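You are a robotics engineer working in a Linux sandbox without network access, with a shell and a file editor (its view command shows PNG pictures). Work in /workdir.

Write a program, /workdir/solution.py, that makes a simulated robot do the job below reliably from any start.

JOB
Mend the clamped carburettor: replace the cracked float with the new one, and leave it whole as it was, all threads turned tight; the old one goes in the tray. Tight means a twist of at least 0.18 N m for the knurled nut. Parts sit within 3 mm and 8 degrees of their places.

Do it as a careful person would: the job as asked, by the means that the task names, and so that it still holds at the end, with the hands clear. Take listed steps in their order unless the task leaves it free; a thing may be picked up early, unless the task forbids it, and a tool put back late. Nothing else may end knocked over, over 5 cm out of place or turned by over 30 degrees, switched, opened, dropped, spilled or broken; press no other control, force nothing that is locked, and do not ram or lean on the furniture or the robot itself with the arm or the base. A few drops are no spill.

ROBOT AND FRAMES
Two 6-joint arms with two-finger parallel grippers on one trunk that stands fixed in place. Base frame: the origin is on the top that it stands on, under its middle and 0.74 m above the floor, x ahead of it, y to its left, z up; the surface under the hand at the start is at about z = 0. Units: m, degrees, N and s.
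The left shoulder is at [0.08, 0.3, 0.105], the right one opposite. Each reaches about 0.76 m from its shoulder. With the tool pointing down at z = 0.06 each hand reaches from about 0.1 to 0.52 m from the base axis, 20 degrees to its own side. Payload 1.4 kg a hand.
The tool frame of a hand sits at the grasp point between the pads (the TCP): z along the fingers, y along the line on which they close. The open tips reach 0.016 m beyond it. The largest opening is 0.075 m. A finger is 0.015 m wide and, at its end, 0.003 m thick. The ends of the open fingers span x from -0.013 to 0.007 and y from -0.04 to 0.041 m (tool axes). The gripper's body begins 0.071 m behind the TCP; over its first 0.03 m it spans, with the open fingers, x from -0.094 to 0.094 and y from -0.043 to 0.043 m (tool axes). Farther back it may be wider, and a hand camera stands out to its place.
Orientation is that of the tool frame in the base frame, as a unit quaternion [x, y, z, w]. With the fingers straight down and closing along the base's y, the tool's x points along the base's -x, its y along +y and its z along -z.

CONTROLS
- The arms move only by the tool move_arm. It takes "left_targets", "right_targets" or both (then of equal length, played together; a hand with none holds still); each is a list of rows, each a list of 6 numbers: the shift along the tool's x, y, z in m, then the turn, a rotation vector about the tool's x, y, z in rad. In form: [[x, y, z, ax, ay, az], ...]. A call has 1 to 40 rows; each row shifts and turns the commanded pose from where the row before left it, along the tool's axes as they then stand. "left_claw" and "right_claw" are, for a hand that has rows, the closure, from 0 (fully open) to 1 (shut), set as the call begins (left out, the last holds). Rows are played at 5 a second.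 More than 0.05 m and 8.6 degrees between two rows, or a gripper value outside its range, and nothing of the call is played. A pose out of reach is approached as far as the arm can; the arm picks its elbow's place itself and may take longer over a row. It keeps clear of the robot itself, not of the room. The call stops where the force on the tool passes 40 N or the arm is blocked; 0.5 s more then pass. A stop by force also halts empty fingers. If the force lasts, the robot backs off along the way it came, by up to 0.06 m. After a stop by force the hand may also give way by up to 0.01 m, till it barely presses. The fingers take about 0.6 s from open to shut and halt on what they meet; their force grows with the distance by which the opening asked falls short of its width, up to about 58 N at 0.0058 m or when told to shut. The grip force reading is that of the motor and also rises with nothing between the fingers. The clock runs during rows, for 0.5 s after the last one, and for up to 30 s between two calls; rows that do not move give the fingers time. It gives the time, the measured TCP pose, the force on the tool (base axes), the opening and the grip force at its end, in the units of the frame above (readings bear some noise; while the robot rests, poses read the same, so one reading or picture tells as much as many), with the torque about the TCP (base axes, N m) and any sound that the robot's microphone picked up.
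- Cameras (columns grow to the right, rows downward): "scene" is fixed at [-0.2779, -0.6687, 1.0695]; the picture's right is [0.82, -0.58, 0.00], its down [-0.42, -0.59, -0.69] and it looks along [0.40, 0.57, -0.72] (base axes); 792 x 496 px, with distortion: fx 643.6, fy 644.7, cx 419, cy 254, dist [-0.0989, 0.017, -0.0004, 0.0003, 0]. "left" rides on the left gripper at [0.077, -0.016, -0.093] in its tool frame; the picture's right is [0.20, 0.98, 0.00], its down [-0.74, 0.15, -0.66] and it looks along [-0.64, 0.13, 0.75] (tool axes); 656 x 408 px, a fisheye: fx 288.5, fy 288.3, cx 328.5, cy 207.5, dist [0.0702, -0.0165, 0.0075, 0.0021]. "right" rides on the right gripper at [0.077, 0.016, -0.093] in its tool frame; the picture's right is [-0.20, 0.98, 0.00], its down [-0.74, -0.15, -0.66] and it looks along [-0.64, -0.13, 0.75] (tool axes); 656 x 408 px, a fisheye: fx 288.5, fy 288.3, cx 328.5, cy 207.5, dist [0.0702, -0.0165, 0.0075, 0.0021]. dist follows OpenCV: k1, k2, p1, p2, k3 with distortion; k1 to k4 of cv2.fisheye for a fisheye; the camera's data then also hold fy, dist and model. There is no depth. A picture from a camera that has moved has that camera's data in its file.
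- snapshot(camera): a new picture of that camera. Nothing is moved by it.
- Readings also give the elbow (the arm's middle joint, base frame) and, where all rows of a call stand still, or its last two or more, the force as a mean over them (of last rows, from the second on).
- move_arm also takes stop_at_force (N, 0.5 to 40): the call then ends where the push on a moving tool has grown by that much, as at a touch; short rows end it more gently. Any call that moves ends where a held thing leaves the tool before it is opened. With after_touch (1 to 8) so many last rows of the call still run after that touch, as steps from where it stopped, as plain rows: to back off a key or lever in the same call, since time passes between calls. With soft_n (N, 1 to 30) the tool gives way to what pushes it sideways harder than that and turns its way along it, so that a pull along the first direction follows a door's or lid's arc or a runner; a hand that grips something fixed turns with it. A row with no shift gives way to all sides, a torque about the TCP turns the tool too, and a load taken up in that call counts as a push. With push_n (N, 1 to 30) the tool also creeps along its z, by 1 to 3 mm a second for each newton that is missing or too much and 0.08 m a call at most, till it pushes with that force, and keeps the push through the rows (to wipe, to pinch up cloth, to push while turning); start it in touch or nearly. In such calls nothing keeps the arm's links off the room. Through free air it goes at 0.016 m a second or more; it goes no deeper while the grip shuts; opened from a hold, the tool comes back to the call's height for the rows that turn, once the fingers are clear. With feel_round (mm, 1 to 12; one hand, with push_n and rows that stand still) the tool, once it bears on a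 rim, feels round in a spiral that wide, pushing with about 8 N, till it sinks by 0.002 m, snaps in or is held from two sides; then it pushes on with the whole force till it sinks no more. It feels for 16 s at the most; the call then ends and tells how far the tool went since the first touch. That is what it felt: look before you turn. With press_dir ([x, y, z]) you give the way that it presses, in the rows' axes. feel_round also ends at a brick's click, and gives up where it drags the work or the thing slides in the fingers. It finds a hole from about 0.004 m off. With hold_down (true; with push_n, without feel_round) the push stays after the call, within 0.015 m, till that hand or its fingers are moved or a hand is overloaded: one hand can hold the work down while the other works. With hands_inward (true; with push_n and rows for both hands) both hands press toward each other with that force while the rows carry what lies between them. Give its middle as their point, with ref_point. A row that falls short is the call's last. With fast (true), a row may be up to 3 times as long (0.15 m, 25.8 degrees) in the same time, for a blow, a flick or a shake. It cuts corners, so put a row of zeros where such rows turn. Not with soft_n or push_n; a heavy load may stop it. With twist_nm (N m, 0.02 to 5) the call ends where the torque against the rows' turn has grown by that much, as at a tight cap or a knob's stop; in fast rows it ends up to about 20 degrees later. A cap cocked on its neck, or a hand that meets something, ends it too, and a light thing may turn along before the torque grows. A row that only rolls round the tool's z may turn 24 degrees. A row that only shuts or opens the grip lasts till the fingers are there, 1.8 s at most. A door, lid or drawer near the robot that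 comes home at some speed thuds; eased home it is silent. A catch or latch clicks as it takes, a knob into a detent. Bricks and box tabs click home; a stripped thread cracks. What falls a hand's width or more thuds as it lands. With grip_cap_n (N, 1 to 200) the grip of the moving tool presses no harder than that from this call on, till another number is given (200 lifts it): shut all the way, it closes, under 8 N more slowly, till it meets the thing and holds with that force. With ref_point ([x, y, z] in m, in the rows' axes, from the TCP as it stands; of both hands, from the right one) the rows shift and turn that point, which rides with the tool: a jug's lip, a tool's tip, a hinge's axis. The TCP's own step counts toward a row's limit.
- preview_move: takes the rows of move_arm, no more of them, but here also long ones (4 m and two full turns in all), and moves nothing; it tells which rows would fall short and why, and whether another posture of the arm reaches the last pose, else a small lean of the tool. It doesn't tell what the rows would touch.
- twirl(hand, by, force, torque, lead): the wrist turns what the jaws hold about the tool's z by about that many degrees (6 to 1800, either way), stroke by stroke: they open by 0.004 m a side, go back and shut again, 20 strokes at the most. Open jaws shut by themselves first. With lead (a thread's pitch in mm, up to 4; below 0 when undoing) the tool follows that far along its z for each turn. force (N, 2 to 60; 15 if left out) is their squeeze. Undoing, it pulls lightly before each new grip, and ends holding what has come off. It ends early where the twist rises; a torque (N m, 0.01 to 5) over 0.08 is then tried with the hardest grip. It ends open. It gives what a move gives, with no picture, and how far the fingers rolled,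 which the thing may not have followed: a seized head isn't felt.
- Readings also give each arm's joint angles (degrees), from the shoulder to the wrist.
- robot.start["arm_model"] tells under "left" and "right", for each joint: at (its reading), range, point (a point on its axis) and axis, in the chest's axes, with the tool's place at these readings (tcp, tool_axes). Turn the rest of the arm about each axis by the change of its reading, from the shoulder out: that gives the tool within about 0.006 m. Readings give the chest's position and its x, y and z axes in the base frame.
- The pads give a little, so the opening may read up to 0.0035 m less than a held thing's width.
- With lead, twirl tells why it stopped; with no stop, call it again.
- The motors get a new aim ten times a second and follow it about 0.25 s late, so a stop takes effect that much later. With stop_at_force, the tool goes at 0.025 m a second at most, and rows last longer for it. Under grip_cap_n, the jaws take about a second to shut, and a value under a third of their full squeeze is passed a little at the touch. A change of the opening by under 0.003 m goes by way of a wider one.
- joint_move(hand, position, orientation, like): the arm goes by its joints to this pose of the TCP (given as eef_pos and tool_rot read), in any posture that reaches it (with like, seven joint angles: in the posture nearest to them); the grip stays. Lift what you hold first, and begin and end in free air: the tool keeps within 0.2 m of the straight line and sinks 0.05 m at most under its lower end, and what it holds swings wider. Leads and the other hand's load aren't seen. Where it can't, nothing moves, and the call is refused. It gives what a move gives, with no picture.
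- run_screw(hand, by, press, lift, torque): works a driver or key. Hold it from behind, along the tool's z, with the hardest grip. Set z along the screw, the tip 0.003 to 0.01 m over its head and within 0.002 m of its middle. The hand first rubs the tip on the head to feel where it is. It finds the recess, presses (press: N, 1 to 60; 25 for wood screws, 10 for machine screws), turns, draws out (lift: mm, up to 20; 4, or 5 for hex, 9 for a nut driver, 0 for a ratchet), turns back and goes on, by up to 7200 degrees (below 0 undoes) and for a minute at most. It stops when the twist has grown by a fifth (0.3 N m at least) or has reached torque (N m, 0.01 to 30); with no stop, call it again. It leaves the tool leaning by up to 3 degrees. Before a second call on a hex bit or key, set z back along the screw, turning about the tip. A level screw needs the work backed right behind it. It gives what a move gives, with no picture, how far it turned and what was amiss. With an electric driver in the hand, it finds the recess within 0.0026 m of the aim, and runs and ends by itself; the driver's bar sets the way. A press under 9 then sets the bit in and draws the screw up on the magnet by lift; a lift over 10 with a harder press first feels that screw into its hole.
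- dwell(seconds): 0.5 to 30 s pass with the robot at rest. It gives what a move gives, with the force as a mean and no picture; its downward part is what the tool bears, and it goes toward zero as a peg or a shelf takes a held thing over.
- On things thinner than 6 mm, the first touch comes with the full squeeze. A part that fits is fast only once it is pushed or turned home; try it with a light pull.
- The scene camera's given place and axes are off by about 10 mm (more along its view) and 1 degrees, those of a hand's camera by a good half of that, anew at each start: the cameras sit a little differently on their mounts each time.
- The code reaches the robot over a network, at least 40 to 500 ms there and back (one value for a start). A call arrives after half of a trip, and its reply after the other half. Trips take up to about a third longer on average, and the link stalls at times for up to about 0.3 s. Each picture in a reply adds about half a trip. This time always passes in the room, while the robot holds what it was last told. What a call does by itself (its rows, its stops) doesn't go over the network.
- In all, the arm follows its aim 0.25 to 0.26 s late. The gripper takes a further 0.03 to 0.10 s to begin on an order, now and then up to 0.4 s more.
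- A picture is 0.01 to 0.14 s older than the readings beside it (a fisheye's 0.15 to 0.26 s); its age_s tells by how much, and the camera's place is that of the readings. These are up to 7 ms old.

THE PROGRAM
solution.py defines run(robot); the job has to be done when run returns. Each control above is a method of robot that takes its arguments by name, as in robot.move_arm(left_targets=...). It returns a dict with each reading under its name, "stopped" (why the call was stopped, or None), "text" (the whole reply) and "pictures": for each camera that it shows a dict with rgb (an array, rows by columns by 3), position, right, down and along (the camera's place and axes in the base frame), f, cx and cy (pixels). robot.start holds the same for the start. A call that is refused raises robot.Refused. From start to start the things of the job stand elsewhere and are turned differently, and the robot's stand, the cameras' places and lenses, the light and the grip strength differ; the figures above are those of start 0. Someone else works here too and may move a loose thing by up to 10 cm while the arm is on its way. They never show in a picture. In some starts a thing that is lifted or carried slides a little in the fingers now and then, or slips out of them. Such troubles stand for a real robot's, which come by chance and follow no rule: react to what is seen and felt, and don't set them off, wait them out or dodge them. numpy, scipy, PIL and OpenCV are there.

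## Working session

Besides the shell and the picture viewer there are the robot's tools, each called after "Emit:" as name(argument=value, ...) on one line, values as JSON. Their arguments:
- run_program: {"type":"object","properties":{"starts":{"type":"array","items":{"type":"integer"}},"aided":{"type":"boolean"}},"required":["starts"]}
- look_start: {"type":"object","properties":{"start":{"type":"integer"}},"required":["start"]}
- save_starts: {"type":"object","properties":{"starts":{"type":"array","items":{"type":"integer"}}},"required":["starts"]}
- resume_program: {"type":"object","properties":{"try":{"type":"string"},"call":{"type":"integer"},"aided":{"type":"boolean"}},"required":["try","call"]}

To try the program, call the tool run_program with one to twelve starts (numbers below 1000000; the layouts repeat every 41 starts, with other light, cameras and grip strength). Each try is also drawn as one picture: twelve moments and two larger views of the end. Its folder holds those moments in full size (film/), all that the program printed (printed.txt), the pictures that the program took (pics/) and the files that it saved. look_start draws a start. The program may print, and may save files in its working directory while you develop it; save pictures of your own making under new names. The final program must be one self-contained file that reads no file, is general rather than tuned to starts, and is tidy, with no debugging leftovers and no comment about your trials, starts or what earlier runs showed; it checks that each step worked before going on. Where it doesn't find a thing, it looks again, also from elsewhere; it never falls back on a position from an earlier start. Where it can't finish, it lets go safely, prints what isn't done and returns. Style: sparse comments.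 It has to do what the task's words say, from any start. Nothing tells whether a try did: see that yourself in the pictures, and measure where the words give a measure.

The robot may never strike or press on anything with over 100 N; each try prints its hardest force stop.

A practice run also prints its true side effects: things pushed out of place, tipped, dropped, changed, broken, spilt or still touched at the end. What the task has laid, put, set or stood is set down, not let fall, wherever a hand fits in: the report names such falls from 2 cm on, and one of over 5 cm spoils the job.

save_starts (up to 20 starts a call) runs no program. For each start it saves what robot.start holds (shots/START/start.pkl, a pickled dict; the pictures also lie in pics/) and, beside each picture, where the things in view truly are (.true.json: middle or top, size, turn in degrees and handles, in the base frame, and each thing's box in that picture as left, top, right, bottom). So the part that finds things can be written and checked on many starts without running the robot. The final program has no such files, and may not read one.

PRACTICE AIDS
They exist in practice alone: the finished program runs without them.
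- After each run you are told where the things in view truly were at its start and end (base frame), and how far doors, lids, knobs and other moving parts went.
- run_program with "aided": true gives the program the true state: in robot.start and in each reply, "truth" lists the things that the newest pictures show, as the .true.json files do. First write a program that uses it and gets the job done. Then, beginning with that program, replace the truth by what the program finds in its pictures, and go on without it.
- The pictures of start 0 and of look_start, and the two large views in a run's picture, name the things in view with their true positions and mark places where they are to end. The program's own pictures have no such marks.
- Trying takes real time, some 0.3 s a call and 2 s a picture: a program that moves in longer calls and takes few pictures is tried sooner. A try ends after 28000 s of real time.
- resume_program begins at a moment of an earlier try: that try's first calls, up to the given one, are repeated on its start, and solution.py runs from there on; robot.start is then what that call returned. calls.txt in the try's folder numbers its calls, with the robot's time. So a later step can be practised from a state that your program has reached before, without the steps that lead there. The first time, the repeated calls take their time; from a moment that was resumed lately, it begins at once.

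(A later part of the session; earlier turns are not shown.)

```bash
cd /workdir; cat src/a_geometry.py src/b_view.py src/c_models.py
```

```text
"""Replace the float of the clamped carburettor.

Each hand camera is calibrated against its own fingers, and the arm's joint offsets against
the carburettor. Parts are located by fitting their outlines to the pictures.
"""
from contextlib import suppress

import cv2
import numpy as np
from scipy.optimize import least_squares
from scipy.spatial.transform import Rotation

MM = 0.001
DEG = np.pi / 180
UP = np.array([0.0, 0.0, 1.0])


class Setback(Exception):
    """A step went wrong, and may be tried again."""


class GiveUp(Exception):
    """The job cannot be carried on."""


# ---------------------------------------------------------------- geometry

def pose(R=None, p=(0, 0, 0)):
    T = np.eye(4)
    if R is not None:
        T[:3, :3] = R
    T[:3, 3] = p
    return T


def inv(T):
    return pose(T[:3, :3].T, -T[:3, :3].T @ T[:3, 3])


def rot(v):
    return cv2.Rodrigues(np.array(v, float))[0]


def rotvec(R):
    return Rotation.from_matrix(R).as_rotvec()


def apply(T, P):
    return np.asarray(P) @ T[:3, :3].T + T[:3, 3]


def nudge(T, x):
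    return T @ pose(rot(x[3:]), x[:3])


def difference(A, B):
    D = inv(A) @ B
    return np.r_[D[:3, 3], rotvec(D[:3, :3])]


def shifted(T, d):
    return pose(T[:3, :3], T[:3, 3] + d)


def rolled(T, turn):
    return T @ pose(rot(UP * turn))


def upright(xy, z=0.0, yaw=0.0):
    return pose(rot(UP * yaw), [xy[0], xy[1], z])


def down(xy, z, yaw):
    """Tool pose with the fingers straight down and the camera looking along yaw."""
    return upright(xy, z, yaw) @ np.diag([-1.0, 1.0, -1.0, 1.0])


def heading(T):
    return np.arctan2(-T[0, 1], T[1, 1])


def angle(a, b):
    return float(np.arccos(np.clip(np.dot(a, b), -1, 1)))


def wrap(a):
    return (a + np.pi) % (2 * np.pi) - np.pi


def unit(v):
    return v / (np.linalg.norm(v, axis=-1, keepdims=True) + 1e-12)


def dist(a, b):
    return float(np.hypot(a[0] - b[0], a[1] - b[1]))


def line(A, B, step, turn=7 * DEG):
    v, d = rotvec(A[:3, :3].T @ B[:3, :3]), B[:3, 3] - A[:3, 3]
    n = int(max(1, np.ceil(np.linalg.norm(d) / step), np.ceil(np.linalg.norm(v) / turn)))
    return [pose(A[:3, :3] @ rot(v * k / n), A[:3, 3] + d * k / n) for k in range(1, n + 1)]


def join(poses, step):
    """Steps through some poses, without those that would stand still."""
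    return [T for A, B in zip(poses, poses[1:]) if np.abs(A - B).max() > 1e-6 for T in line(A, B, step)]


def lathe(*profile):
    """Points of a solid of revolution, from (radius, height) pairs in mm."""
    a = np.linspace(0, 2 * np.pi, 72, endpoint=False)
    return np.vstack([np.c_[r * np.cos(a), r * np.sin(a), np.full(len(a), z)] for r, z in profile]) * MM


def box(length, width, bottom, top):
    return np.array([(x * length / 2, y * width / 2, z)
                     for x in (-1, 1) for y in (-1, 1) for z in (bottom, top)]) * MM


# ---------------------------------------------------------------- pictures

def sample(image, uv):
    uv = np.asarray(uv, np.float32)
    return cv2.remap(image, uv[..., 0], uv[..., 1], cv2.INTER_LINEAR, borderMode=cv2.BORDER_REPLICATE)


class View:
    """A picture with its lens, its place (T) and a few colour channels."""

    def __init__(self, picture):
        rgb = np.asarray(picture['rgb'])[..., :3].astype(np.float32)
        self.size = np.array(rgb.shape[1::-1])
        self.f = np.array([picture['f'], picture.get('fy', picture['f'])])
        self.centre = np.array([picture['cx'], picture['cy']])
        self.k = np.array(picture.get('dist', np.zeros(5)), float)
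        self.fisheye = picture.get('model') == 'fisheye'
        axes = np.array([picture['right'], picture['down'], picture['along']]).T
        self.T = pose(Rotation.from_matrix(axes).as_matrix(), picture['position'])
        self.rgb = rgb
        r, g, b = np.moveaxis(rgb, 2, 0)
        total = r + g + b + 30
        self.channels = {'colour': rgb * 0.6, 'yellow': (r + g) / 2 - b, 'red': r - g, 'light': total / 3,
                         'gold': 300 * (g - b) / total, 'scarlet': 300 * (r + b - 2 * g) / total,
                         'pale': 60 * np.log(b + 25), 'dark': -60 * np.log(np.maximum(1.3 * r - 0.3 * b, 0) + 25)}
        self.hidden = np.zeros(rgb.shape[:2], np.uint8)

    def project(self, P):
        P, k = np.asarray(P, float), self.k
        if self.fisheye:
            r = np.hypot(P[..., 0], P[..., 1]) + 1e-12
            t = np.minimum(np.arctan2(r, P[..., 2]), 1.6)
            u = t * t
            xy = P[..., :2] * (t * (1 + u * (k[0] + u * (k[1] + u * (k[2] + u * k[3])))) / r)[..., None]
        else:
            depth = np.maximum(P[..., 2], 1e-3)
            x, y = P[..., 0] / depth, P[..., 1] / depth
            u = np.minimum(x * x + y * y, 2.0)
            g = 1 + u * (k[0] + u * (k[1] + u * k[4]))
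            xy = np.stack([x * g + 2 * k[2] * x * y + k[3] * (u + 2 * x * x),
                           y * g + k[2] * (u + 2 * y * y) + 2 * k[3] * x * y], -1)
        return np.clip(xy * self.f + self.centre, -4000, 4000)

    def pixels(self, T, P):
        return self.project(apply(T, P))

    def rays(self, uv):
        uv = np.asarray(uv, float).reshape(-1, 1, 2)
        K = np.array([[self.f[0], 0, self.centre[0]], [0, self.f[1], self.centre[1]], [0, 0, 1]])
        undistort = cv2.fisheye.undistortPoints if self.fisheye else cv2.undistortPoints
        xy = undistort(uv, K, self.k).reshape(-1, 2)
        return unit(np.c_[xy, np.ones(len(xy))])

    def shows(self, uv, mask=None):
        mask = self.hidden if mask is None else mask
        ij = np.round(uv).astype(int)
        inside = ((ij > 3) & (ij < self.size - 4)).all(-1)
        if self.fisheye:
            inside &= np.linalg.norm((uv - self.centre) / self.f, axis=-1) < 1.15
        ij = np.clip(ij, 0, self.size - 1)
        return inside & (mask[ij[..., 1], ij[..., 0]] == 0)

    def corners(self, T, solid):
        C = apply(T, solid)
        flat = C[:, :2] / np.maximum(C[:, 2:], 5 * MM)
        return solid[cv2.convexHull((flat * 1000).astype(np.float32), returnPoints=False)[:, 0]]

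    def trace(self, T, corners, step=2.5, closed=True):
        """Evenly spaced points along a polyline, with their normals in the picture."""
        if closed:
            corners = np.vstack([corners, corners[:1]])
        s = np.r_[0, np.cumsum(np.linalg.norm(np.diff(self.pixels(T, corners), axis=0), axis=1))]
        u = np.arange(min(step, s[-1]) / 2, s[-1] + 1e-9, step)
        before, P, after = (np.stack([np.interp(u + o, s, c) for c in corners.T], 1) for o in (-1, 0, 1))
        t = unit(self.pixels(T, after) - self.pixels(T, before))
        return P, np.c_[t[:, 1], -t[:, 0]]

    def outline(self, T, solid, step=2.5):
        return self.trace(T, self.corners(T, solid), step)

    def cover(self, mask, T, solid, grow=2):
        polygon = [np.round(self.pixels(T, self.outline(T, solid, 4)[0])).astype(np.int32)]
        cv2.fillPoly(mask, polygon, 1)
        if grow:
            cv2.polylines(mask, polygon, True, 1, 2 * grow)
        return mask

    def edges(self, channel, uv, normal, reach):
        """Offset and strength of the best edge along each normal; one-valued channels must fall outward."""
        d = np.arange(-reach - 2, reach + 2.01, 0.5)
        across = normal[:, ::-1] * [1, -1]
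        along = uv[:, None] + normal[:, None] * d[:, None]
        profile = sum(sample(self.channels[channel], along + across[:, None] * o) for o in (-1, 0, 1)) / 3
        g, d = profile[:, :-3] - profile[:, 3:], (d[:-3] + d[3:]) / 2
        g = np.linalg.norm(g, axis=2) if g.ndim == 3 else np.maximum(g, 0)
        peak = (g[:, 1:-1] >= g[:, :-2]) & (g[:, 1:-1] > g[:, 2:])
        score = np.sqrt(g[:, 1:-1]) * peak * np.exp(-0.5 * (d[1:-1] / (0.9 * reach)) ** 2)
        rows, i = np.arange(len(uv)), score.argmax(1) + 1
        left, mid, right = g[rows, i - 1], g[rows, i], g[rows, i + 1]
        offset = d[i] + 0.25 * (left - right) / np.minimum(left - 2 * mid + right, -1e-6)
        found = score.max(1) > 0
        return np.where(found, offset, 0), np.where(found, mid, 0)

    def contrast(self, channel, inside, outside):
        key = channel + ' blurred'
        if key not in self.channels:
            self.channels[key] = cv2.GaussianBlur(self.channels[channel], (0, 0), 1.0)
        g = sample(self.channels[key], inside) - sample(self.channels[key], outside)
        return np.linalg.norm(g, axis=2) if g.ndim == 3 else g

    def roughness(self, uv):
        return np.max([self.contrast('colour', uv[None] - d, uv[None] + d) for d in np.eye(2) * 2], 0)


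class Fit:
    """Pose (T, in the camera's frame) at which a model's edges lie on those of a picture."""

    def __init__(self, view, model, guess, spread, search=0, reaches=(6, 4, 3, 2, 2)):
        self.view, self.model, self.T = view, model, guess
        self.support, self.shares, self.count, self.information = 0.0, [], 0, np.zeros((6, 6))
        prior = 1 / np.asarray(spread) ** 2
        if search:
            self.slide(search)
        for reach in reaches:
            edges = self.visible()
            if sum(len(e[0]) for e in edges) < 12:
                return
            self.refine(edges, guess, prior, reach)

    def visible(self):
        edges = []
        for P, normal, channel, mask in self.model(self.view, self.T):
            keep = self.view.shows(self.view.pixels(self.T, P), mask)
            edges.append((P[keep], normal[keep], channel))
        return edges

    def slide(self, radius):
        steps = np.arange(-radius, radius + 0.1, 1.5)
        shifts = np.stack(np.meshgrid(steps, steps), -1).reshape(-1, 1, 2)
        edges = [(self.view.pixels(self.T, P), n, c) for P, n, c in self.visible() if len(P)]
        if not edges:
            return
        score = sum(np.clip(self.view.contrast(c, uv + shifts - 1.5 * n, uv + shifts + 1.5 * n), 0, 20).sum(1)
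                    for uv, n, c in edges)
        score *= 1 - 0.15 * (shifts[:, 0] ** 2).sum(1) / radius ** 2
        middle = np.vstack([e[0] for e in edges]).mean(0)
        before, after = self.view.rays([middle, middle + shifts[score.argmax(), 0]])
        self.T = pose(rot(np.cross(before, after))) @ self.T

    def refine(self, edges, guess, prior, reach):
        view = self.view
        found = [view.edges(c, view.pixels(self.T, P), n, reach) for P, n, c in edges if len(P)]
        offset, strength = (np.concatenate(a) for a in zip(*found))
        P, normal = np.vstack([e[0] for e in edges]), np.vstack([e[1] for e in edges])
        target = view.pixels(self.T, P) + normal * offset[:, None]

        def miss(T):
            return ((view.pixels(T, P) - target) * normal).sum(1)

        for _ in range(3):
            r = miss(self.T)
            J = np.array([miss(nudge(self.T, e * 1e-5)) - r for e in np.eye(6)]) / 1e-5
            weight = np.clip(strength / 12, 0, 1) / (1 + (r / (0.25 * reach)) ** 2)
            self.information = J * weight @ J.T
            pull = J * weight @ r + prior * difference(guess, self.T)
            self.T = nudge(self.T, -np.linalg.solve(self.information + np.diag(prior), pull))
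        hit = (np.abs(miss(self.T)) < 0.8) & (strength > 4)
        groups = np.split(hit, np.cumsum([len(e[0]) for e in edges])[:-1])
        self.shares = [g.mean() if len(g) else 0.0 for g in groups]
        self.support, self.count = hit.mean(), len(hit)



def best(fits):
    return max(fits, key=lambda fit: fit.support)

# ---------------------------------------------------------------- shapes

# A finger's silhouette in mm: along the tool's x, outward from the pad, along the tool's z.
FINGER_BACK = np.array([(6.8, 1.8, 14), (6.7, 2.7, 10), (6.9, 4.3, 0), (7, 5.3, -6), (7.2, 6.2, -12),
                        (7.6, 10.8, -24), (8, 16.3, -38), (7.1, 22.8, -52)]) * MM
FINGER_PAD = np.array([(-49.5, 0.6, -42), (-41.8, 0.8, -29), (-31.7, 0.3, -17), (-23.6, -0.1, -7),
                       (-17.5, -0.4, 1), (-11.3, -0.4, 8), (-7.3, -0.3, 13)]) * MM
FINGER_TIP = np.array([(5.8, 0.4, 16), (5.8, 2, 16)]) * MM
FINGER_ROOT = np.array([(8, 26, -70), (8, 0, -70), (-75, 0, -70), (-75, 20, -70)]) * MM
RAIL = np.array([(0.8, -25, -69.4), (0.8, -7, -69.4)]) * MM
TIP = 0.016
OPEN = 0.075


def finger(points, side, width):
    return points * [1, side, 1] + [0, side * width / 2, 0]


def gripper_model(width, far):
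    """Edges of both fingers; far is the side (+1 or -1 along y) of the one farther from the camera."""
    def model(view, T):
        lines = [(finger(FINGER_BACK, s, width), s, 3) for s in (-1, 1)]
        lines += [(finger(FINGER_TIP, s, width), s, 0.6) for s in (-1, 1)]
        lines += [(finger(FINGER_PAD, s, width), s, 3) for s in (-1, 1) if s == far or width > 0.06]
        if width > 0.07:
            lines.append((finger(RAIL, far, 0), far, 5))
        return [(*view.trace(T, P[::s], step, closed=False), 'dark', None) for P, s, step in lines]
    return model


def cover_fingers(view, T, width):
    solid = np.vstack([FINGER_BACK, FINGER_BACK * [1, 0, 1], FINGER_PAD, FINGER_TIP, FINGER_ROOT])
    for side in (-1, 1):
        for piece in (solid[:, 2] > -0.013, solid[:, 2] < -0.005):
            view.cover(view.hidden, T, finger(solid[piece], side, width))
    view.cover(view.hidden, T, box(16, 130, -100, -63))
```

```bash
cd /workdir; cat src/d_search.py src/e_arm.py
```

```text
# ---------------------------------------------------------------- searching

def frame(length, width, height, margin):
    """Pairs of points just inside and just outside a level rectangle (mm)."""
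    t = np.linspace(-0.8, 0.8, 6)
    sides = [(np.c_[t, np.full(6, s)], (0, s)) for s in (-1, 1)] + [(np.c_[np.full(6, s), t], (s, 0)) for s in (-1, 1)]
    return [np.vstack([np.c_[p * [length / 2, width / 2] + np.multiply(n, way * margin), np.full(6, height)]
                       for p, n in sides]) * MM for way in (-1, 1)]


def ring(radius, near, far, margin):
    """Such pairs round a drum that is seen from +x, with the heights of its near and far outline."""
    a = np.linspace(0, 2 * np.pi, 14, endpoint=False)
    z = far + (near - far) * np.clip(0.5 + 2 * np.cos(a), 0, 1)
    return [np.c_[r * np.cos(a), r * np.sin(a), z] * MM for r in (radius - margin, radius + margin)]


def grid(centre, half, step):
    x, y = (c + np.arange(-h, h + 1e-9, step) for c, h in zip(centre, np.broadcast_to(half, 2)))
    return np.stack(np.meshgrid(x, y), -1).reshape(-1, 2)


def likeness(view, pattern, xy, yaw):
    """How well a pattern of contrasts shows at each of many places on the bench, from -1 to 1."""
    if yaw is None:
        yaw = np.arctan2(*(view.T[:2, 3] - xy).T[::-1])
    turn = np.exp(1j * np.broadcast_to(yaw, len(xy)))[:, None]
    score = 0
    for channel, full, weight, pair in pattern:
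        pixels = []
        for P in pair:
            flat = (P[:, 0] + 1j * P[:, 1]) * turn + (xy[:, :1] + 1j * xy[:, 1:])
            pixels.append(view.pixels(inv(view.T), np.dstack([flat.real, flat.imag, P[:, 2] + 0 * flat.real])))
        seen = view.shows(pixels[0]) & view.shows(pixels[1])
        score += weight * (np.clip(view.contrast(channel, *pixels) / full, -1, 1) * seen).mean(1)
    return score


def sweep(views, pattern, places, yaws=(None,), count=3):
    """The best few (score, pose) of a pattern among the places."""
    chunks = np.array_split(places, 1 + len(places) // 4000)
    score = np.array([np.concatenate([sum(likeness(v, pattern, xy, yaw) for v in views) for xy in chunks])
                      for yaw in yaws])
    best, which, found = score.max(0) / len(views), score.argmax(0), []
    for _ in range(count):
        i = best.argmax()
        found.append((best[i], upright(places[i], 0, yaws[which[i]] or 0)))
        best[np.linalg.norm(places - places[i], axis=1) < 0.025] = -1
    return found


def on_leaflet(pair, x, y):
    return [apply(pose(rot([60 * DEG, 0, 0]), UP * 8 * MM), P + [x * MM, y * MM, 0]) for P in pair]


LEAFLET = np.array([(x, y, z) for x in (-210, 210) for y, z in ((-3, 0), (145, 265), (190, 0))]) * MM
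LEAFLET_PATTERN = [('pale', 25, 0.5, on_leaflet(frame(420, 290, 0, 9), 0, 145)),
                   ('gold', 60, 0.25, on_leaflet(frame(122, 98, 0, 8), 135, 59)),
                   ('pale', 60, 0.25, on_leaflet(frame(122, 98, 0, 8), 135, 59)[::-1])]
PLATE_PATTERN = [('gold', 30, 1, frame(120, 100, 5, 9))]
TRAY_PATTERN = [('scarlet', 40, 1, frame(110, 90, 12, 12))]
BENCH = (0.24, 0.0), (0.22, 0.46)
TRAY = np.vstack([box(110, 80, 0, 24), box(100, 90, 0, 24), box(107, 87, 0, 24)])
TRAY_FLOOR = 0.004
STUD_TOP = 0.106
BODY = np.vstack([lathe((29, 58), (29, 68)), box(44, 80, 20, 52)])


def tray_model(view, T):
    return [(*view.outline(T, TRAY), 'red', None)]


class Part:
    """A round loose part; its frame stands at the middle of its underside."""

    def __init__(self, name, profile, bore, pattern, finish, seat, hold, play):
        self.name, self.pattern, self.finish = name, pattern, finish
        self.solid = lathe(*profile)
        self.height = profile[-1][1] * MM
        self.radius = profile[-3][0] * MM
        self.hole = lathe(bore) if bore else None
        self.seat, self.hold, self.play = seat * MM, hold * MM, play * MM
        self.place, self.lift = None, 0.0

    def silhouette(self, view, T):
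        return [(*view.outline(T, self.solid, 2), 'colour', None)]

    def model(self, view, T):
        hole = [] if self.hole is None else [(*view.outline(T, self.hole, 1.5), 'colour', None)]
        return self.silhouette(view, T) + hole

    def merit(self, fit):
        """A fit's support, less what speaks against it in the colour and grain within the outline."""
        view, (gold, grain) = fit.view, self.finish
        inside = cv2.erode(view.cover(np.zeros_like(view.hidden), fit.T, self.solid, 0), np.ones((5, 5), np.uint8))
        uv = np.argwhere(inside)[:, ::-1]
        uv = uv[view.shows(uv)]
        if len(uv) < 20 or fit.count < 25:
            return 0.0
        tint = abs(np.median(sample(view.channels['gold'], uv[None])) - gold)
        return fit.support - max(tint - 7, 0) / 40 - max(np.percentile(view.roughness(uv), 40) - grain, 0) / 20


def make_parts():
    knob = (10.2, 0), (12.7, 2.5), (12.7, 14.5), (12.6, 14.8), (12.4, 14.9)
    bell = (25.9, 0), (25.9, 1), (25, 29), (23.5, 32.5), (20, 34)
    drum = (17.5, 0), (19.3, 0.7), (20, 2.5), (20.5, 11), (20, 19.5), (19.3, 21.3), (17.5, 22)
    nut = Part('nut', knob, None, [('gold', 30, 1, ring(12.5, 1, 14, 3))],
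               finish=(60, 40), seat=100, hold=21, play=0.03)
    cup = Part('cup', bell, (5.2, 34), [('pale', 30, 0.6, ring(24, 30, 33, 5)), ('pale', 40, 0.4, ring(6, 34, 34, 4)[::-1])],
               finish=(5, 20), seat=66, hold=25, play=0.1)
    old = Part('cracked float', drum, (7, 21.3), [('light', 25, 0.6, ring(8, 22, 22, 5)[::-1]), ('dark', 12, 0.4, ring(20, 1, 20, 4))],
               finish=(25, 8), seat=66, hold=24, play=0.4)
    new = Part('new float', drum, (7, 21.3), [('gold', 30, 1, ring(20, 1, 20, 4))],
               finish=(61, 35), seat=66, hold=23, play=0.4)
    return nut, cup, old, new


def carburettor_model(mounted):
    """Edges of the carburettor with these parts on it (float, cup, nut), from the top down."""
    stud = (4.7, 104.7), (3.4, 106)
    raised = [part.solid + UP * (part.seat + part.lift) for part in mounted]
    gasket = lathe((26.3, 66)), 'red'
    layers = [lambda: [(lathe((5.6, 66), (5.6, 94), *stud), 'yellow'), gasket],
              lambda: [(lathe((5.6, 88), (5.6, 94), *stud), 'colour'), (raised[0], None), gasket],
              lambda: [(lathe((4.7, 100), *stud), 'yellow'), (raised[1], 'colour')],
              lambda: [(raised[2], 'yellow'), (raised[1], 'colour')]][len(mounted)]()
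    layers += [(BODY, None), (box(120, 100, 0, 8), 'yellow')]

    def model(view, T):
        mask, edges = view.hidden.copy(), []
        for solid, channel in layers:
            if channel:
                edges.append((*view.outline(T, solid, 2), channel, mask.copy()))
            view.cover(mask, T, solid)
        return edges
    return model


# ---------------------------------------------------------------- arms

JOINTS = [0, 1, 3, 4, 5, 6]
FRICTION = np.radians([0.65, 1.05, 1.15, 1.5, 1.3, 1.5])


class Chain:
    """Kinematics of one arm, from the robot's own model."""

    def __init__(self, start, side):
        model = start['arm_model'][side]
        chest = pose(np.array(start['chest axes']).T, start['chest position'])
        self.zero = np.radians(model['at'])[JOINTS]
        self.low, self.high = np.radians(np.add(model['range'], [2.5, -2.5]))[JOINTS].T
        self.points = apply(chest, model['point'])[JOINTS]
        self.axes = unit(np.array(model['axis'])[JOINTS] @ chest[:3, :3].T)
        self.tool = chest @ pose(Rotation.from_matrix(np.array(model['tool_axes']).T).as_matrix(), model['tcp'])
        self.base = self.points[0, :2]

    def links(self, q):
        T = [np.eye(4)]
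        for axis, point, angle in zip(self.axes, self.points, q - self.zero):
            R = rot(axis * angle)
            T.append(T[-1] @ pose(R, point - R @ point))
        return np.array(T)

    def forward(self, q):
        return self.links(q)[-1] @ self.tool

    def solve(self, T, q, offsets=0.0, limited=True):
        """Joint readings for a tool pose; at a joint's limit the tool leans rather than miss the point."""
        weight = np.array([1, 1, 1, 0.01, 0.01, 0.01])
        low, high = (self.low, self.high) if limited else (-np.inf, np.inf)
        for _ in range(25):
            L = self.links(q + offsets)
            F = L[-1] @ self.tool
            axes = np.einsum('kij,kj->ki', L[:6, :3, :3], self.axes)
            points = np.einsum('kij,kj->ki', L[:6, :3, :3], self.points) + L[:6, :3, 3]
            J = np.c_[np.cross(axes, F[:3, 3] - points), axes] * weight
            error = np.r_[T[:3, 3] - F[:3, 3], rotvec(T[:3, :3] @ F[:3, :3].T)] * weight
            step = np.linalg.solve(J @ J.T + 1e-9 * np.eye(6), J @ error)
            J[((q >= high) & (step > 0)) | ((q <= low) & (step < 0))] = 0
            step = np.linalg.solve(J @ J.T + 1e-9 * np.eye(6), J @ error)
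            size = np.abs(step).max()
            q = np.clip(q + step * min(1, 0.4 / (size + 1e-12)), low, high)
            if size < 2e-4:
                break
        return q

    def bearing(self, xy):
        return np.arctan2(xy[1] - self.base[1], xy[0] - self.base[0])

    def posture(self, T, offsets=0.0):
        """Like solve, but from scratch."""
        q, bearing = self.zero.copy(), self.bearing(T[:3, 3])
        swing = bearing - self.bearing(self.tool[:3, 3])
        q[0] += swing * self.axes[0, 2]
        q[5] += wrap(heading(T) - heading(self.tool) - swing) * self.axes[5, 2]
        return self.solve(T, np.clip(q, self.low, self.high), offsets)


class Arm:
    """One arm with its camera. Poses are true ones: the joint readings plus their offsets."""

    def __init__(self, robot, side):
        self.robot, self.side = robot, side
        self.chain = Chain(robot.start, side)
        self.offsets = np.zeros(6)
        self.friction = np.array([FRICTION, FRICTION])
        self.load = self.grip = None
        self.snags = []
        self.astray = self.closed = self.short = False
        self.note(robot.start)
        self.command = self.reported
        self.camera = self.find_camera(View(robot.start['pictures'][side]))

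    def note(self, reply):
        side = self.side
        self.reported = pose(Rotation.from_quat(reply[side + '_tool_rot']).as_matrix(), reply[side + '_eef_pos'])
        self.q = self.chain.solve(self.reported, np.radians(reply[side + '_joint angles'])[JOINTS], limited=False)
        self.width = reply[side + '_width']
        self.force, self.torque = np.array(reply[side + '_ft_force']), np.array(reply[side + '_wrist_torque'])

    @property
    def tool(self):
        return self.chain.forward(self.q + self.offsets)

    @property
    def carried(self):
        return self.tool @ self.grip

    def find_camera(self, view):
        """The camera's place on the hand, from where it sees the open fingers."""
        nominal = inv(view.T) @ self.reported
        model = gripper_model(OPEN, 1 if self.side == 'left' else -1)
        P, normal = (np.vstack(a) for a in list(zip(*model(view, nominal)))[:2])
        shifts = (np.indices((15, 15, 15)).reshape(3, -1, 1).T.swapaxes(0, 1) - 7) * 2 * MM
        uv = view.pixels(nominal, P + shifts)
        score = np.clip(view.contrast('dark', uv - 3 * normal, uv + 3 * normal), -10, 15).mean(1)
        guess = nominal @ pose(None, shifts[score.argmax(), 0])
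        fit = Fit(view, model, guess, [6 * MM] * 3 + [0.7 * DEG] * 3, reaches=(8, 8, 6, 4, 3, 2, 2))
        dbg('camera', self.side, fit.support, difference(nominal, fit.T) * 1000)
        return inv(fit.T)

    def offsets_for(self, tool):
        return self.chain.solve(tool, self.q + self.offsets, limited=False) - self.q

    def look(self):
        view = View(self.robot.snapshot(camera=self.side)['pictures'][self.side])
        view.T = self.tool @ self.camera
        cover_fingers(view, inv(self.camera), self.width)
        dbg_view(self, view)
        return view

    def lean(self, T):
        """How far the tool would fall short of a pose, as an angle."""
        F = self.chain.forward(self.chain.posture(T, self.offsets) + self.offsets)
        return angle(F[:3, 2], T[:3, 2]) + np.linalg.norm(F[:3, 3] - T[:3, 3]) / 0.1

    def play(self, path, opening=None, **options):
        """Command reported poses as they are. False if the robot ended the move early."""
        rows, whole, stopped = [], True, ''
        for T in path:
            only_rolls = np.abs(difference(self.command, T)[:5]).max() < 1e-9
            for step in line(self.command, T, 0.045, (20.1 if only_rolls else 8.4) * DEG):
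                rows.append(difference(self.command, step).round(8).tolist())
                self.command = step
        if opening is not None:
            options[self.side + '_claw'] = float(np.clip(1 - opening / OPEN, 0, 1))
            self.closed = opening == 0
        while rows and whole:
            reply = self.robot.move_arm(**{self.side + '_targets': rows[:40]}, **options)
            self.note(reply)
            rows, stopped = rows[40:], reply['stopped'] or ''
            self.short = any('reach' in key for key in reply)
            whole = not stopped and not self.short
        if not whole:
            self.command, self.astray = self.reported, True
        if self.load and (self.width < 2 * self.load.radius - 6 * MM or 'left the tool' in stopped):
            part, self.load = self.load, None
            part.place = self.tool[:2, 3]
            raise Setback(f'the {part.name} slipped from the fingers')
        return whole

    def roll(self, turn, **options):
        """Turn about the tool's own axis; clockwise from above counts positive."""
        return self.play([rolled(self.command, turn * share) for share in (0.5, 1, 1, 1)], **options)

    def follow(self, poses, free=True, **options):
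        """Pass through true poses, with each joint's command led by its friction."""
        Q = [self.q]
        for T in poses or [self.tool]:
            Q.append(self.chain.solve(T, Q[-1], self.offsets))
        steps = np.diff(Q, axis=0)
        led = Q[1:] + np.where(steps > 0, *self.friction) * np.tanh(steps / (0.08 * DEG))
        whole = self.play([self.chain.forward(q) for q in (*led, led[-1], Q[-1])], **options)
        dbg_follow(self, Q, led, free and whole)
        if self.short or free and not whole:
            self.snags.append(poses[-1])
        if free and not whole:
            raise Setback('the arm was held up')
        if free:
            for j in np.flatnonzero((np.abs(steps[-1]) > 0.1 * DEG) & (np.abs(steps[-3:].sum(0)) > 0.6 * DEG)):
                way = int(steps[-1, j] < 0)
                lag = np.clip((led[-1, j] - self.q[j]) * np.sign(steps[-1, j]), 0.3 * DEG, 2.2 * DEG)
                self.friction[way, j] += 0.25 * (lag - self.friction[way, j])
        return whole

    def glide(self, T, step=6 * MM, **options):
        return self.follow(line(self.tool, T, step), **options)

    def relax(self, **options):
        """Stop pressing on whatever the tool touches."""
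        self.play([self.reported], **options)

    def resume(self):
        """After an early stop, tie the commanded pose to a known one again; only in free air."""
        if self.astray:
            T = self.reported
            self.note(self.robot.joint_move(hand=self.side, position=T[:3, 3].tolist(),
                                            orientation=Rotation.from_matrix(T[:3, :3]).as_quat().tolist()))
            self.command, self.astray = T, False

    def shut(self, part, squeeze):
        """Close the fingers, and tell whether they met something of the part's width."""
        self.play([self.command], opening=0, grip_cap_n=squeeze)
        dbg('shut', part.name, self.width)
        return -4 * MM < self.width - 2 * part.radius < 2.5 * MM

    def release(self):
        self.load = None
        self.play([self.command], opening=self.width + 16 * MM)
```

```bash
cd /workdir; cat src/f_bench.py
```

```text
# ---------------------------------------------------------------- the bench

HIGH = 0.15
# Points on the open gripper and its camera, in the tool frame.
HAND = np.vstack([np.linspace(np.multiply(a, [1, s, 1]), np.multiply(b, [1, s, 1]), 7) for s in (-1, 1) for a, b in (
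    ((-7, 41, 16), (-75, 55, -65)), ((7, 41, 16), (8, 62, -70)), ((-94, 0, -71), (-80, 60, -71)),
    ((8, 0, -80), (94, 0, -75)), ((94, 30, -75), (94, 30, -115)), ((-94, 0, -71), (-120, 0, -190)))]) * MM


class Bench:
    """Where things are known or thought to be, and how to move among them."""

    def __init__(self, robot):
        self.robot = robot
        self.arms = [Arm(robot, side) for side in ('left', 'right')]
        self.parts = self.nut, self.cup, self.old, self.new = make_parts()
        self.mounted = [self.old, self.cup, self.nut]
        self.carb = self.leaflet = self.tray = None
        self.tray_score, self.scene_error = 0.4, np.zeros(2)
        self.sighted = set()
        self.taken = []

    def gaps(self, P, ignore=()):
        """Least distance of some points from each of the things that stand about."""
        drums = [((0, 0), 0.06, 0.12)]
        for arm in self.arms:
            drums += [(arm.chain.base + (0, side), 0.06, 0.01) for side in (-0.06, 0.06)]
            drums.append((arm.chain.base, 0.068, 0.13) if arm in ignore else (arm.chain.base, 0.1, 0.5))
        drums += [(p.place, p.radius, p.height) for p in self.parts if p.place is not None and p not in ignore]
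        if self.tray is not None and 'tray' not in ignore:
            drums.append((self.tray[:2, 3], 0.07, 0.024))
        if self.carb is not None and 'carburettor' not in ignore:
            drums += [(self.carb[:2, 3], radius, top) for radius, top in ((0.075, 0.012), (0.05, 0.07), (0.028, 0.115))]
        gaps = [np.maximum(np.linalg.norm(P[:, :2] - xy, axis=1) - radius, P[:, 2] - top).min()
                for xy, radius, top in drums]
        if self.leaflet is not None:
            x, y, z = apply(inv(self.leaflet), P).T
            gaps.append(np.max([np.abs(x) - 0.21, (z - 0.008) / 2 - y * 0.866, -y, y - 0.19, z - 0.265], 0).min() - 0.012)
        return np.array(gaps)

    def headroom(self, arm, T):
        return self.gaps(apply(T, HAND), [arm, 'carburettor']).min()

    def in_tray(self, xy):
        return self.tray is not None and (np.abs(apply(inv(self.tray), [*xy, 0])[:2]) < [0.042, 0.032]).all()

    def stance(self, arm, xy, heights, thing):
        """Cost and heading of the best way for this arm to work at a place; a cost under 4 is good."""
        options, ignore = [], [arm, thing] + ['tray'] * int(self.in_tray(xy))
        for turn in np.radians([0, 30, -30, 60, -60, 90, -90]):
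            yaw = arm.chain.bearing(xy) + turn
            poses = [down(xy, z, yaw) for z in heights]
            gaps = np.min([self.gaps(apply(T, HAND), ignore) for T in poses], 0)
            snags = sum(dist(xy, T[:3, 3]) < 0.03 and abs(wrap(heading(T) - yaw)) < 20 * DEG for T in arm.snags)
            cost = abs(turn) / 2 + arm.lean(poses[-1]) / DEG + np.maximum(0.02 - gaps, 0).sum() / 0.006 + 4 * snags
            options.append((cost, yaw))
        return min(options)

    def withdraw(self, arms):
        for arm in arms:
            if np.linalg.norm((arm.tool - self.home(arm))[:3, 3]) > 0.03:
                self.swing(arm, self.home(arm))

    def travel(self, arm, goal):
        self.withdraw(other for other in self.arms if other is not arm)
        self.swing(arm, goal)

    def swing(self, arm, goal):
        """Rise, swing round the arm's base over everything but the leaflet, and come down."""
        if arm.astray:
            arm.glide(shifted(arm.tool, UP * max(0, min(0.03, HIGH - arm.tool[2, 3]))), free=False)
            arm.resume()
        chain, start, z = arm.chain, arm.tool, max(HIGH, goal[2, 3])
        ends = np.array([(dist(T[:3, 3], chain.base), chain.bearing(T[:3, 3]),
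                          wrap(heading(T) - chain.bearing(T[:3, 3]))) for T in (start, goal)])
        if dist(start[:3, 3], goal[:3, 3]) < 0.025 and abs(ends[1, 2] - ends[0, 2]) < 10 * DEG:
            z = max(start[2, 3], goal[2, 3])
        options = []
        for tuck in (0.6, 0.32, 0.28, 0.24, 0.2, 0.16):
            knots = [ends[0], *np.minimum(ends, [tuck, np.inf, np.inf]), ends[1]]
            polar = [ends[0]]
            for a, b in zip(knots, knots[1:]):
                rows = np.abs(b - a) / [0.03, 5.5 * DEG, 7 * DEG]
                polar += list(np.linspace(a, b, int(np.ceil(max(rows[0], rows[1] + rows[2]))) + 1)[1:])
            path = [down(chain.base + r * np.array([np.cos(b), np.sin(b)]), z, b + turn) for r, b, turn in polar]
            room = np.array([self.headroom(arm, T) for T in path])
            options.append((min(room.min() - min(room[0], room[-1], 0.025), -0.002) + tuck / 100, path))
        path = max(options, key=lambda option: option[0])[1]
        arm.follow(join([start, path[0]], 0.02) + path[1:] + join([path[-1], goal], 0.02))

    def home(self, arm):
        out = np.sign(arm.chain.base[1]) * 40 * DEG
        return down(arm.chain.base + 0.16 * np.array([np.cos(out), np.sin(out)]), HIGH, out)

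    def overview(self, picture):
        """Note the leaflet, the tray and the carburettor's likely places in a picture of the scene camera."""
        view = View(picture)
        view.T[:2, 3] += self.scene_error
        (score, T), = sweep([view], LEAFLET_PATTERN, grid((0.33, 0.15), (0.13, 0.3), 0.01),
                            np.arange(-126, -53, 4) * DEG, 1)
        dbg('leaflet', score, T[:2, 3], heading(T) / DEG)
        if score > 0.25:
            self.leaflet = T
            view.cover(view.hidden, inv(view.T) @ T, LEAFLET, 0)
        plates = sweep([view], PLATE_PATTERN, grid(*BENCH, 0.008), np.arange(0, 180, 15) * DEG)
        (score, T), = sweep([view], TRAY_PATTERN, grid(*BENCH, 0.012), np.arange(0, 180, 20) * DEG, 1)
        dbg('tray', score, T[:2, 3], 'plates', [(round(s, 2), T[:2, 3]) for s, T in plates])
        if score > self.tray_score:
            self.tray, self.tray_score = T, score
        return view, [T[:2, 3] for score, T in plates if score > 0.4]

    def fresh_overview(self):
        self.withdraw(self.arms)
        return self.overview(self.robot.snapshot(camera='scene')['pictures']['scene'])

    def cover_fixtures(self, view, carb=True):
        if self.leaflet is not None:
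            view.cover(view.hidden, inv(view.T) @ self.leaflet @ pose(None, [0, 0.015, 0]), LEAFLET, 0)
        if carb and self.carb is not None:
            for solid in (box(116, 96, 0, 8), lathe((30, 0), (30, 66), (26, 100), (13, 115))):
                view.cover(view.hidden, inv(view.T) @ self.carb, solid, 0)
        return view

    def vantage(self, arm, xy, back=0.03):
        """A pose from which the hand's camera has a good view round a place."""
        bearing = arm.chain.bearing(xy)
        reach = np.clip(dist(xy, arm.chain.base) - back, 0.15, 0.32)
        for r in np.arange(reach, 0.149, -0.02):
            T = down(arm.chain.base + r * np.array([np.cos(bearing), np.sin(bearing)]), HIGH, bearing)
            if self.headroom(arm, T) > 0.02:
                break
        return T

    def nearest(self, xy):
        return min(self.arms, key=lambda arm: dist(xy, arm.chain.base))

    def lookouts(self, hints):
        """Hands and poses to look from: at the hinted places first, then all over the bench."""
        for xy in hints:
            yield self.nearest(xy), self.vantage(self.nearest(xy), xy)
        for radius in (0.16, 0.27):
            for arm in self.arms:
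                for bearing in np.radians([-20, 25, 70]) * -np.sign(arm.chain.base[1]):
                    yield arm, self.vantage(arm, arm.chain.base + radius * np.array([np.cos(bearing), np.sin(bearing)]), 0)

    def fit_carb(self, view, guess, search=12):
        fit = Fit(view, carburettor_model(self.mounted), inv(view.T) @ guess, [0.01] * 3 + [3 * DEG] * 3, search)
        dbg('carb fit', len(self.mounted), round(fit.support, 2), np.array(fit.shares), fit.count)
        return fit if fit.count > 80 and fit.support > 0.45 and fit.shares[-1] > 0.65 else None

    def seek_carb(self, view, centre, half):
        for score, T in sweep([view], PLATE_PATTERN, grid(centre, half, 0.006), np.arange(0, 180, 7.5) * DEG, 2):
            dbg('plate', score, T[:2, 3], heading(T) / DEG)
            for guess in (T, T @ upright((0, 0), 0, np.pi / 2)) if score > 0.35 else ():
                fit = self.fit_carb(view, guess, 20)
                fit = fit and self.fit_carb(view, view.T @ fit.T, 0)
                if fit:
                    return fit

    def find_carb(self, hints):
        """Look for the carburettor, and place it where it asks for the least joint offsets."""
        for arm, T in self.lookouts(hints):
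            self.travel(arm, T)
            fit = self.seek_carb(self.cover_fixtures(arm.look(), carb=False), T[:2, 3], 0.16)
            if fit:
                break
        else:
            raise GiveUp('the carburettor is nowhere to be seen')

        def offsets(x):
            return arm.offsets_for(upright(x[:2], 0, x[2]) @ inv(fit.T) @ inv(arm.camera))

        seen = fit.view.T @ fit.T
        x = least_squares(offsets, [*seen[:2, 3], heading(seen)], diff_step=1e-3, max_nfev=8).x
        self.carb, arm.offsets, self.sighted = upright(x[:2], 0, x[2]), offsets(x), {arm.side}
        dbg('carb', x[:2], x[2] / DEG, arm.offsets / DEG)

    def survey(self):
        """Find the carburettor, correct the scene camera by it, and note the other things."""
        pictures = [self.robot.start['pictures']['scene']]
        hints = self.overview(pictures[0])[1]
        self.withdraw(self.arms)
        pictures.append(self.robot.snapshot(camera='scene')['pictures']['scene'])
        hints = self.overview(pictures[1])[1] or hints
        self.find_carb(hints)
        if hints and dist(hints[0], self.carb[:3, 3]) < 0.055:
            self.scene_error += self.carb[:2, 3] - hints[0]
        self.tray_score = 0.4
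        scene = self.cover_fixtures([self.overview(picture)[0] for picture in pictures][-1])
        (score, T), = sweep([scene], self.new.pattern, grid(*BENCH, 0.003), count=1)
        dbg('new float', score, T[:2, 3])
        if score > 0.45:
            self.new.place = T[:2, 3]

    def sight(self, arm):
        """Look at the carburettor, and correct the arm's offsets by it."""
        view, known = arm.look(), arm.side in self.sighted
        if arm.load:
            self.check_grip(arm, view)
        fit = known and self.fit_carb(view, self.carb) or self.seek_carb(view, self.carb[:2, 3], 0.12)
        if not fit:
            self.find_carb(self.fresh_overview()[1])
            raise Setback('the carburettor was not where it had been')
        T = min((rolled(fit.T, turn) for turn in (0, np.pi)),
                key=lambda T: abs(wrap(heading(view.T @ T) - heading(self.carb))))
        seen, before = view.T @ T, arm.tool
        shift = dist(apply(seen, UP * STUD_TOP), self.carb[:2, 3]) + 0.1 * abs(wrap(heading(seen) - heading(self.carb)))
        moved = shift > (0.025 if known else 0.05)
        if moved:
            self.carb = upright(apply(seen, UP * STUD_TOP), 0, heading(seen))
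        arm.offsets = arm.offsets_for(self.carb @ inv(T) @ inv(arm.camera))
        self.sighted.add(arm.side)
        view.T = arm.tool @ arm.camera
        dbg('sight', arm.side, 'moved', (arm.tool - before)[:3, 3] * 1000, 'offsets', arm.offsets / DEG)
        dbg_held(self, arm)
        if moved:
            raise Setback('the carburettor has been moved')
        return view

    def gauge(self, view, part):
        """Measure how far a part stands over its seat; False if it is not seen on the carburettor."""
        seat = inv(view.T) @ shifted(self.carb, UP * part.seat)
        spread = [part.play, part.play, 2 * MM, 0.1 * DEG, 0.1 * DEG, 1e-4]
        fit = best(Fit(view, part.silhouette, seat @ pose(None, UP * lift * MM), spread, reaches=(3, 2, 2))
                   for lift in (0, 2, 4, 6, 8))
        dbg('gauge', part.name, fit.support, fit.count, (inv(seat) @ fit.T)[:3, 3] * 1000, part.merit(fit))
        if fit.support > 0.55:
            part.lift = (inv(seat) @ fit.T)[2, 3]
        return fit.support > 0.55

    def check_grip(self, arm, view):
        """Measure how the load sits in the fingers, and mask it in the view."""
        part = arm.load
        fit = Fit(view, part.model, inv(arm.camera) @ arm.grip, [4 * MM, 0.5 * MM, 4 * MM, 0.3 * DEG, DEG, 1e-4], 9)
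        grip = arm.camera @ fit.T
        dbg('grip', part.name, np.array(fit.shares), grip[:3, 3] * 1000, difference(arm.grip, grip) * 1000)
        if fit.support > 0.35:
            arm.grip = grip
        view.cover(view.hidden, inv(arm.camera) @ arm.grip, part.solid, 3)

    def spot_part(self, view, part, centre, half):
        """True pose of a part that stands on the bench near a place, or None."""
        found = [(0.5, None)]
        for score, T in sweep([view], part.pattern, grid(centre, half, 0.002), count=4):
            if score > 0.4:
                ray = T[:3, 3] + UP * part.height - view.T[:3, 3]
                spread = [0.02, 0.02, 0.006, 0.7 * DEG, 0.7 * DEG, 1e-4]
                fit = best(Fit(view, part.model, inv(view.T) @ shifted(T, ray / ray[2] * z * MM), spread, 4)
                           for z in (0, 6, -6, 12, -12))
                T = view.T @ fit.T
                dbg('spot', part.name, round(score, 2), np.array(fit.shares), fit.count, T[:3, 3] * 1000, part.merit(fit))
                if abs(T[2, 3]) < 0.025:
                    found.append((part.merit(fit) + 0.3 * (score - 0.8), T))
        return max(found, key=lambda f: f[0])[1]

    def seek(self, part):
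        """Find a part again that is not where it was."""
        hints, part.place = [] if part.place is None else [part.place], None
        scene = self.cover_fixtures(self.fresh_overview()[0])
        hints += [T[:2, 3] for score, T in sweep([scene], part.pattern, grid(*BENCH, 0.003), count=2) if score > 0.5]
        for arm, T in self.lookouts(hints):
            self.travel(arm, T)
            found = self.spot_part(self.cover_fixtures(arm.look()), part, T[:2, 3], 0.18)
            if found is not None:
                part.place = found[:2, 3]
                return
        raise GiveUp(f'the {part.name} is nowhere to be seen')

    def find_tray(self, arm):
        """Look for the tray from where the hand is; the view if it shows."""
        view = self.cover_fixtures(arm.look())
        if arm.load:
            self.check_grip(arm, view)
        (score, T), = sweep([view], TRAY_PATTERN, grid(arm.tool[:2, 3], 0.15, 0.006), np.arange(0, 180, 9) * DEG, 1)
        spread = [0.02, 0.02, 0.01, DEG, DEG, 10 * DEG]
        fit = best(Fit(view, tray_model, inv(view.T) @ T @ upright((0, 0), z, turn), spread, 18, (8, 6, 4, 3, 2))
                   for z in (0, -0.008, 0.008) for turn in (0, np.pi / 2))
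        found = view.T @ fit.T
        dbg('tray', score, fit.support, fit.count, found[:3, 3] * 1000)
        if score > 0.35 and fit.support > 0.45:
            self.tray, self.tray_score = upright(found[:2, 3], found[2, 3], heading(found)), 1
            return view

    def seek_tray(self):
        self.tray, self.tray_score = None, 0.4
        self.fresh_overview()
        for arm, T in self.lookouts([] if self.tray is None else [self.tray[:2, 3]]):
            self.travel(arm, T)
            if self.find_tray(arm):
                return
        raise GiveUp('the tray is nowhere to be seen')

    def bare(self, view, xy, radius):
        """Whether the bench shows no sharp edges round a place."""
        spots = grid(xy, radius, 2 * MM)
        spots = spots[np.linalg.norm(spots - xy, axis=1) < radius]
        uv = view.pixels(inv(view.T), np.c_[spots, np.zeros(len(spots))])
        uv = uv[view.shows(uv)]
        return not len(uv) or np.percentile(view.roughness(uv), 97) < 30

    def free_spot(self, part, arms):
        """A clear place on the bench, near the carburettor, that all these arms can work at."""
        spots = grid((0.2, 0), (0.1, 0.36), 0.02)
        reach = np.array([np.linalg.norm(spots - arm.chain.base, axis=1) for arm in arms])
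        room = np.array([self.gaps(np.array([[*xy, 0.0]]), [part, *arms]).min() for xy in spots]) - part.radius
        cost = np.linalg.norm(spots - self.carb[:2, 3], axis=1) / 0.1 + np.maximum(0.06 - room, 0) / 0.01
        cost += (np.maximum(reach - 0.34, 0) + np.maximum(0.17 - reach, 0)).sum(0) / 0.03
        cost += np.maximum(spots[:, 0] - 0.26, 0) / 0.04
        for xy in self.taken:
            cost += 10 * (np.linalg.norm(spots - xy, axis=1) < 0.05)
        total = lambda i: cost[i] + sum(self.stance(arm, spots[i], (part.hold, 0.06), part)[0] for arm in arms)
        return spots[min(cost.argsort()[:8], key=total)]
```

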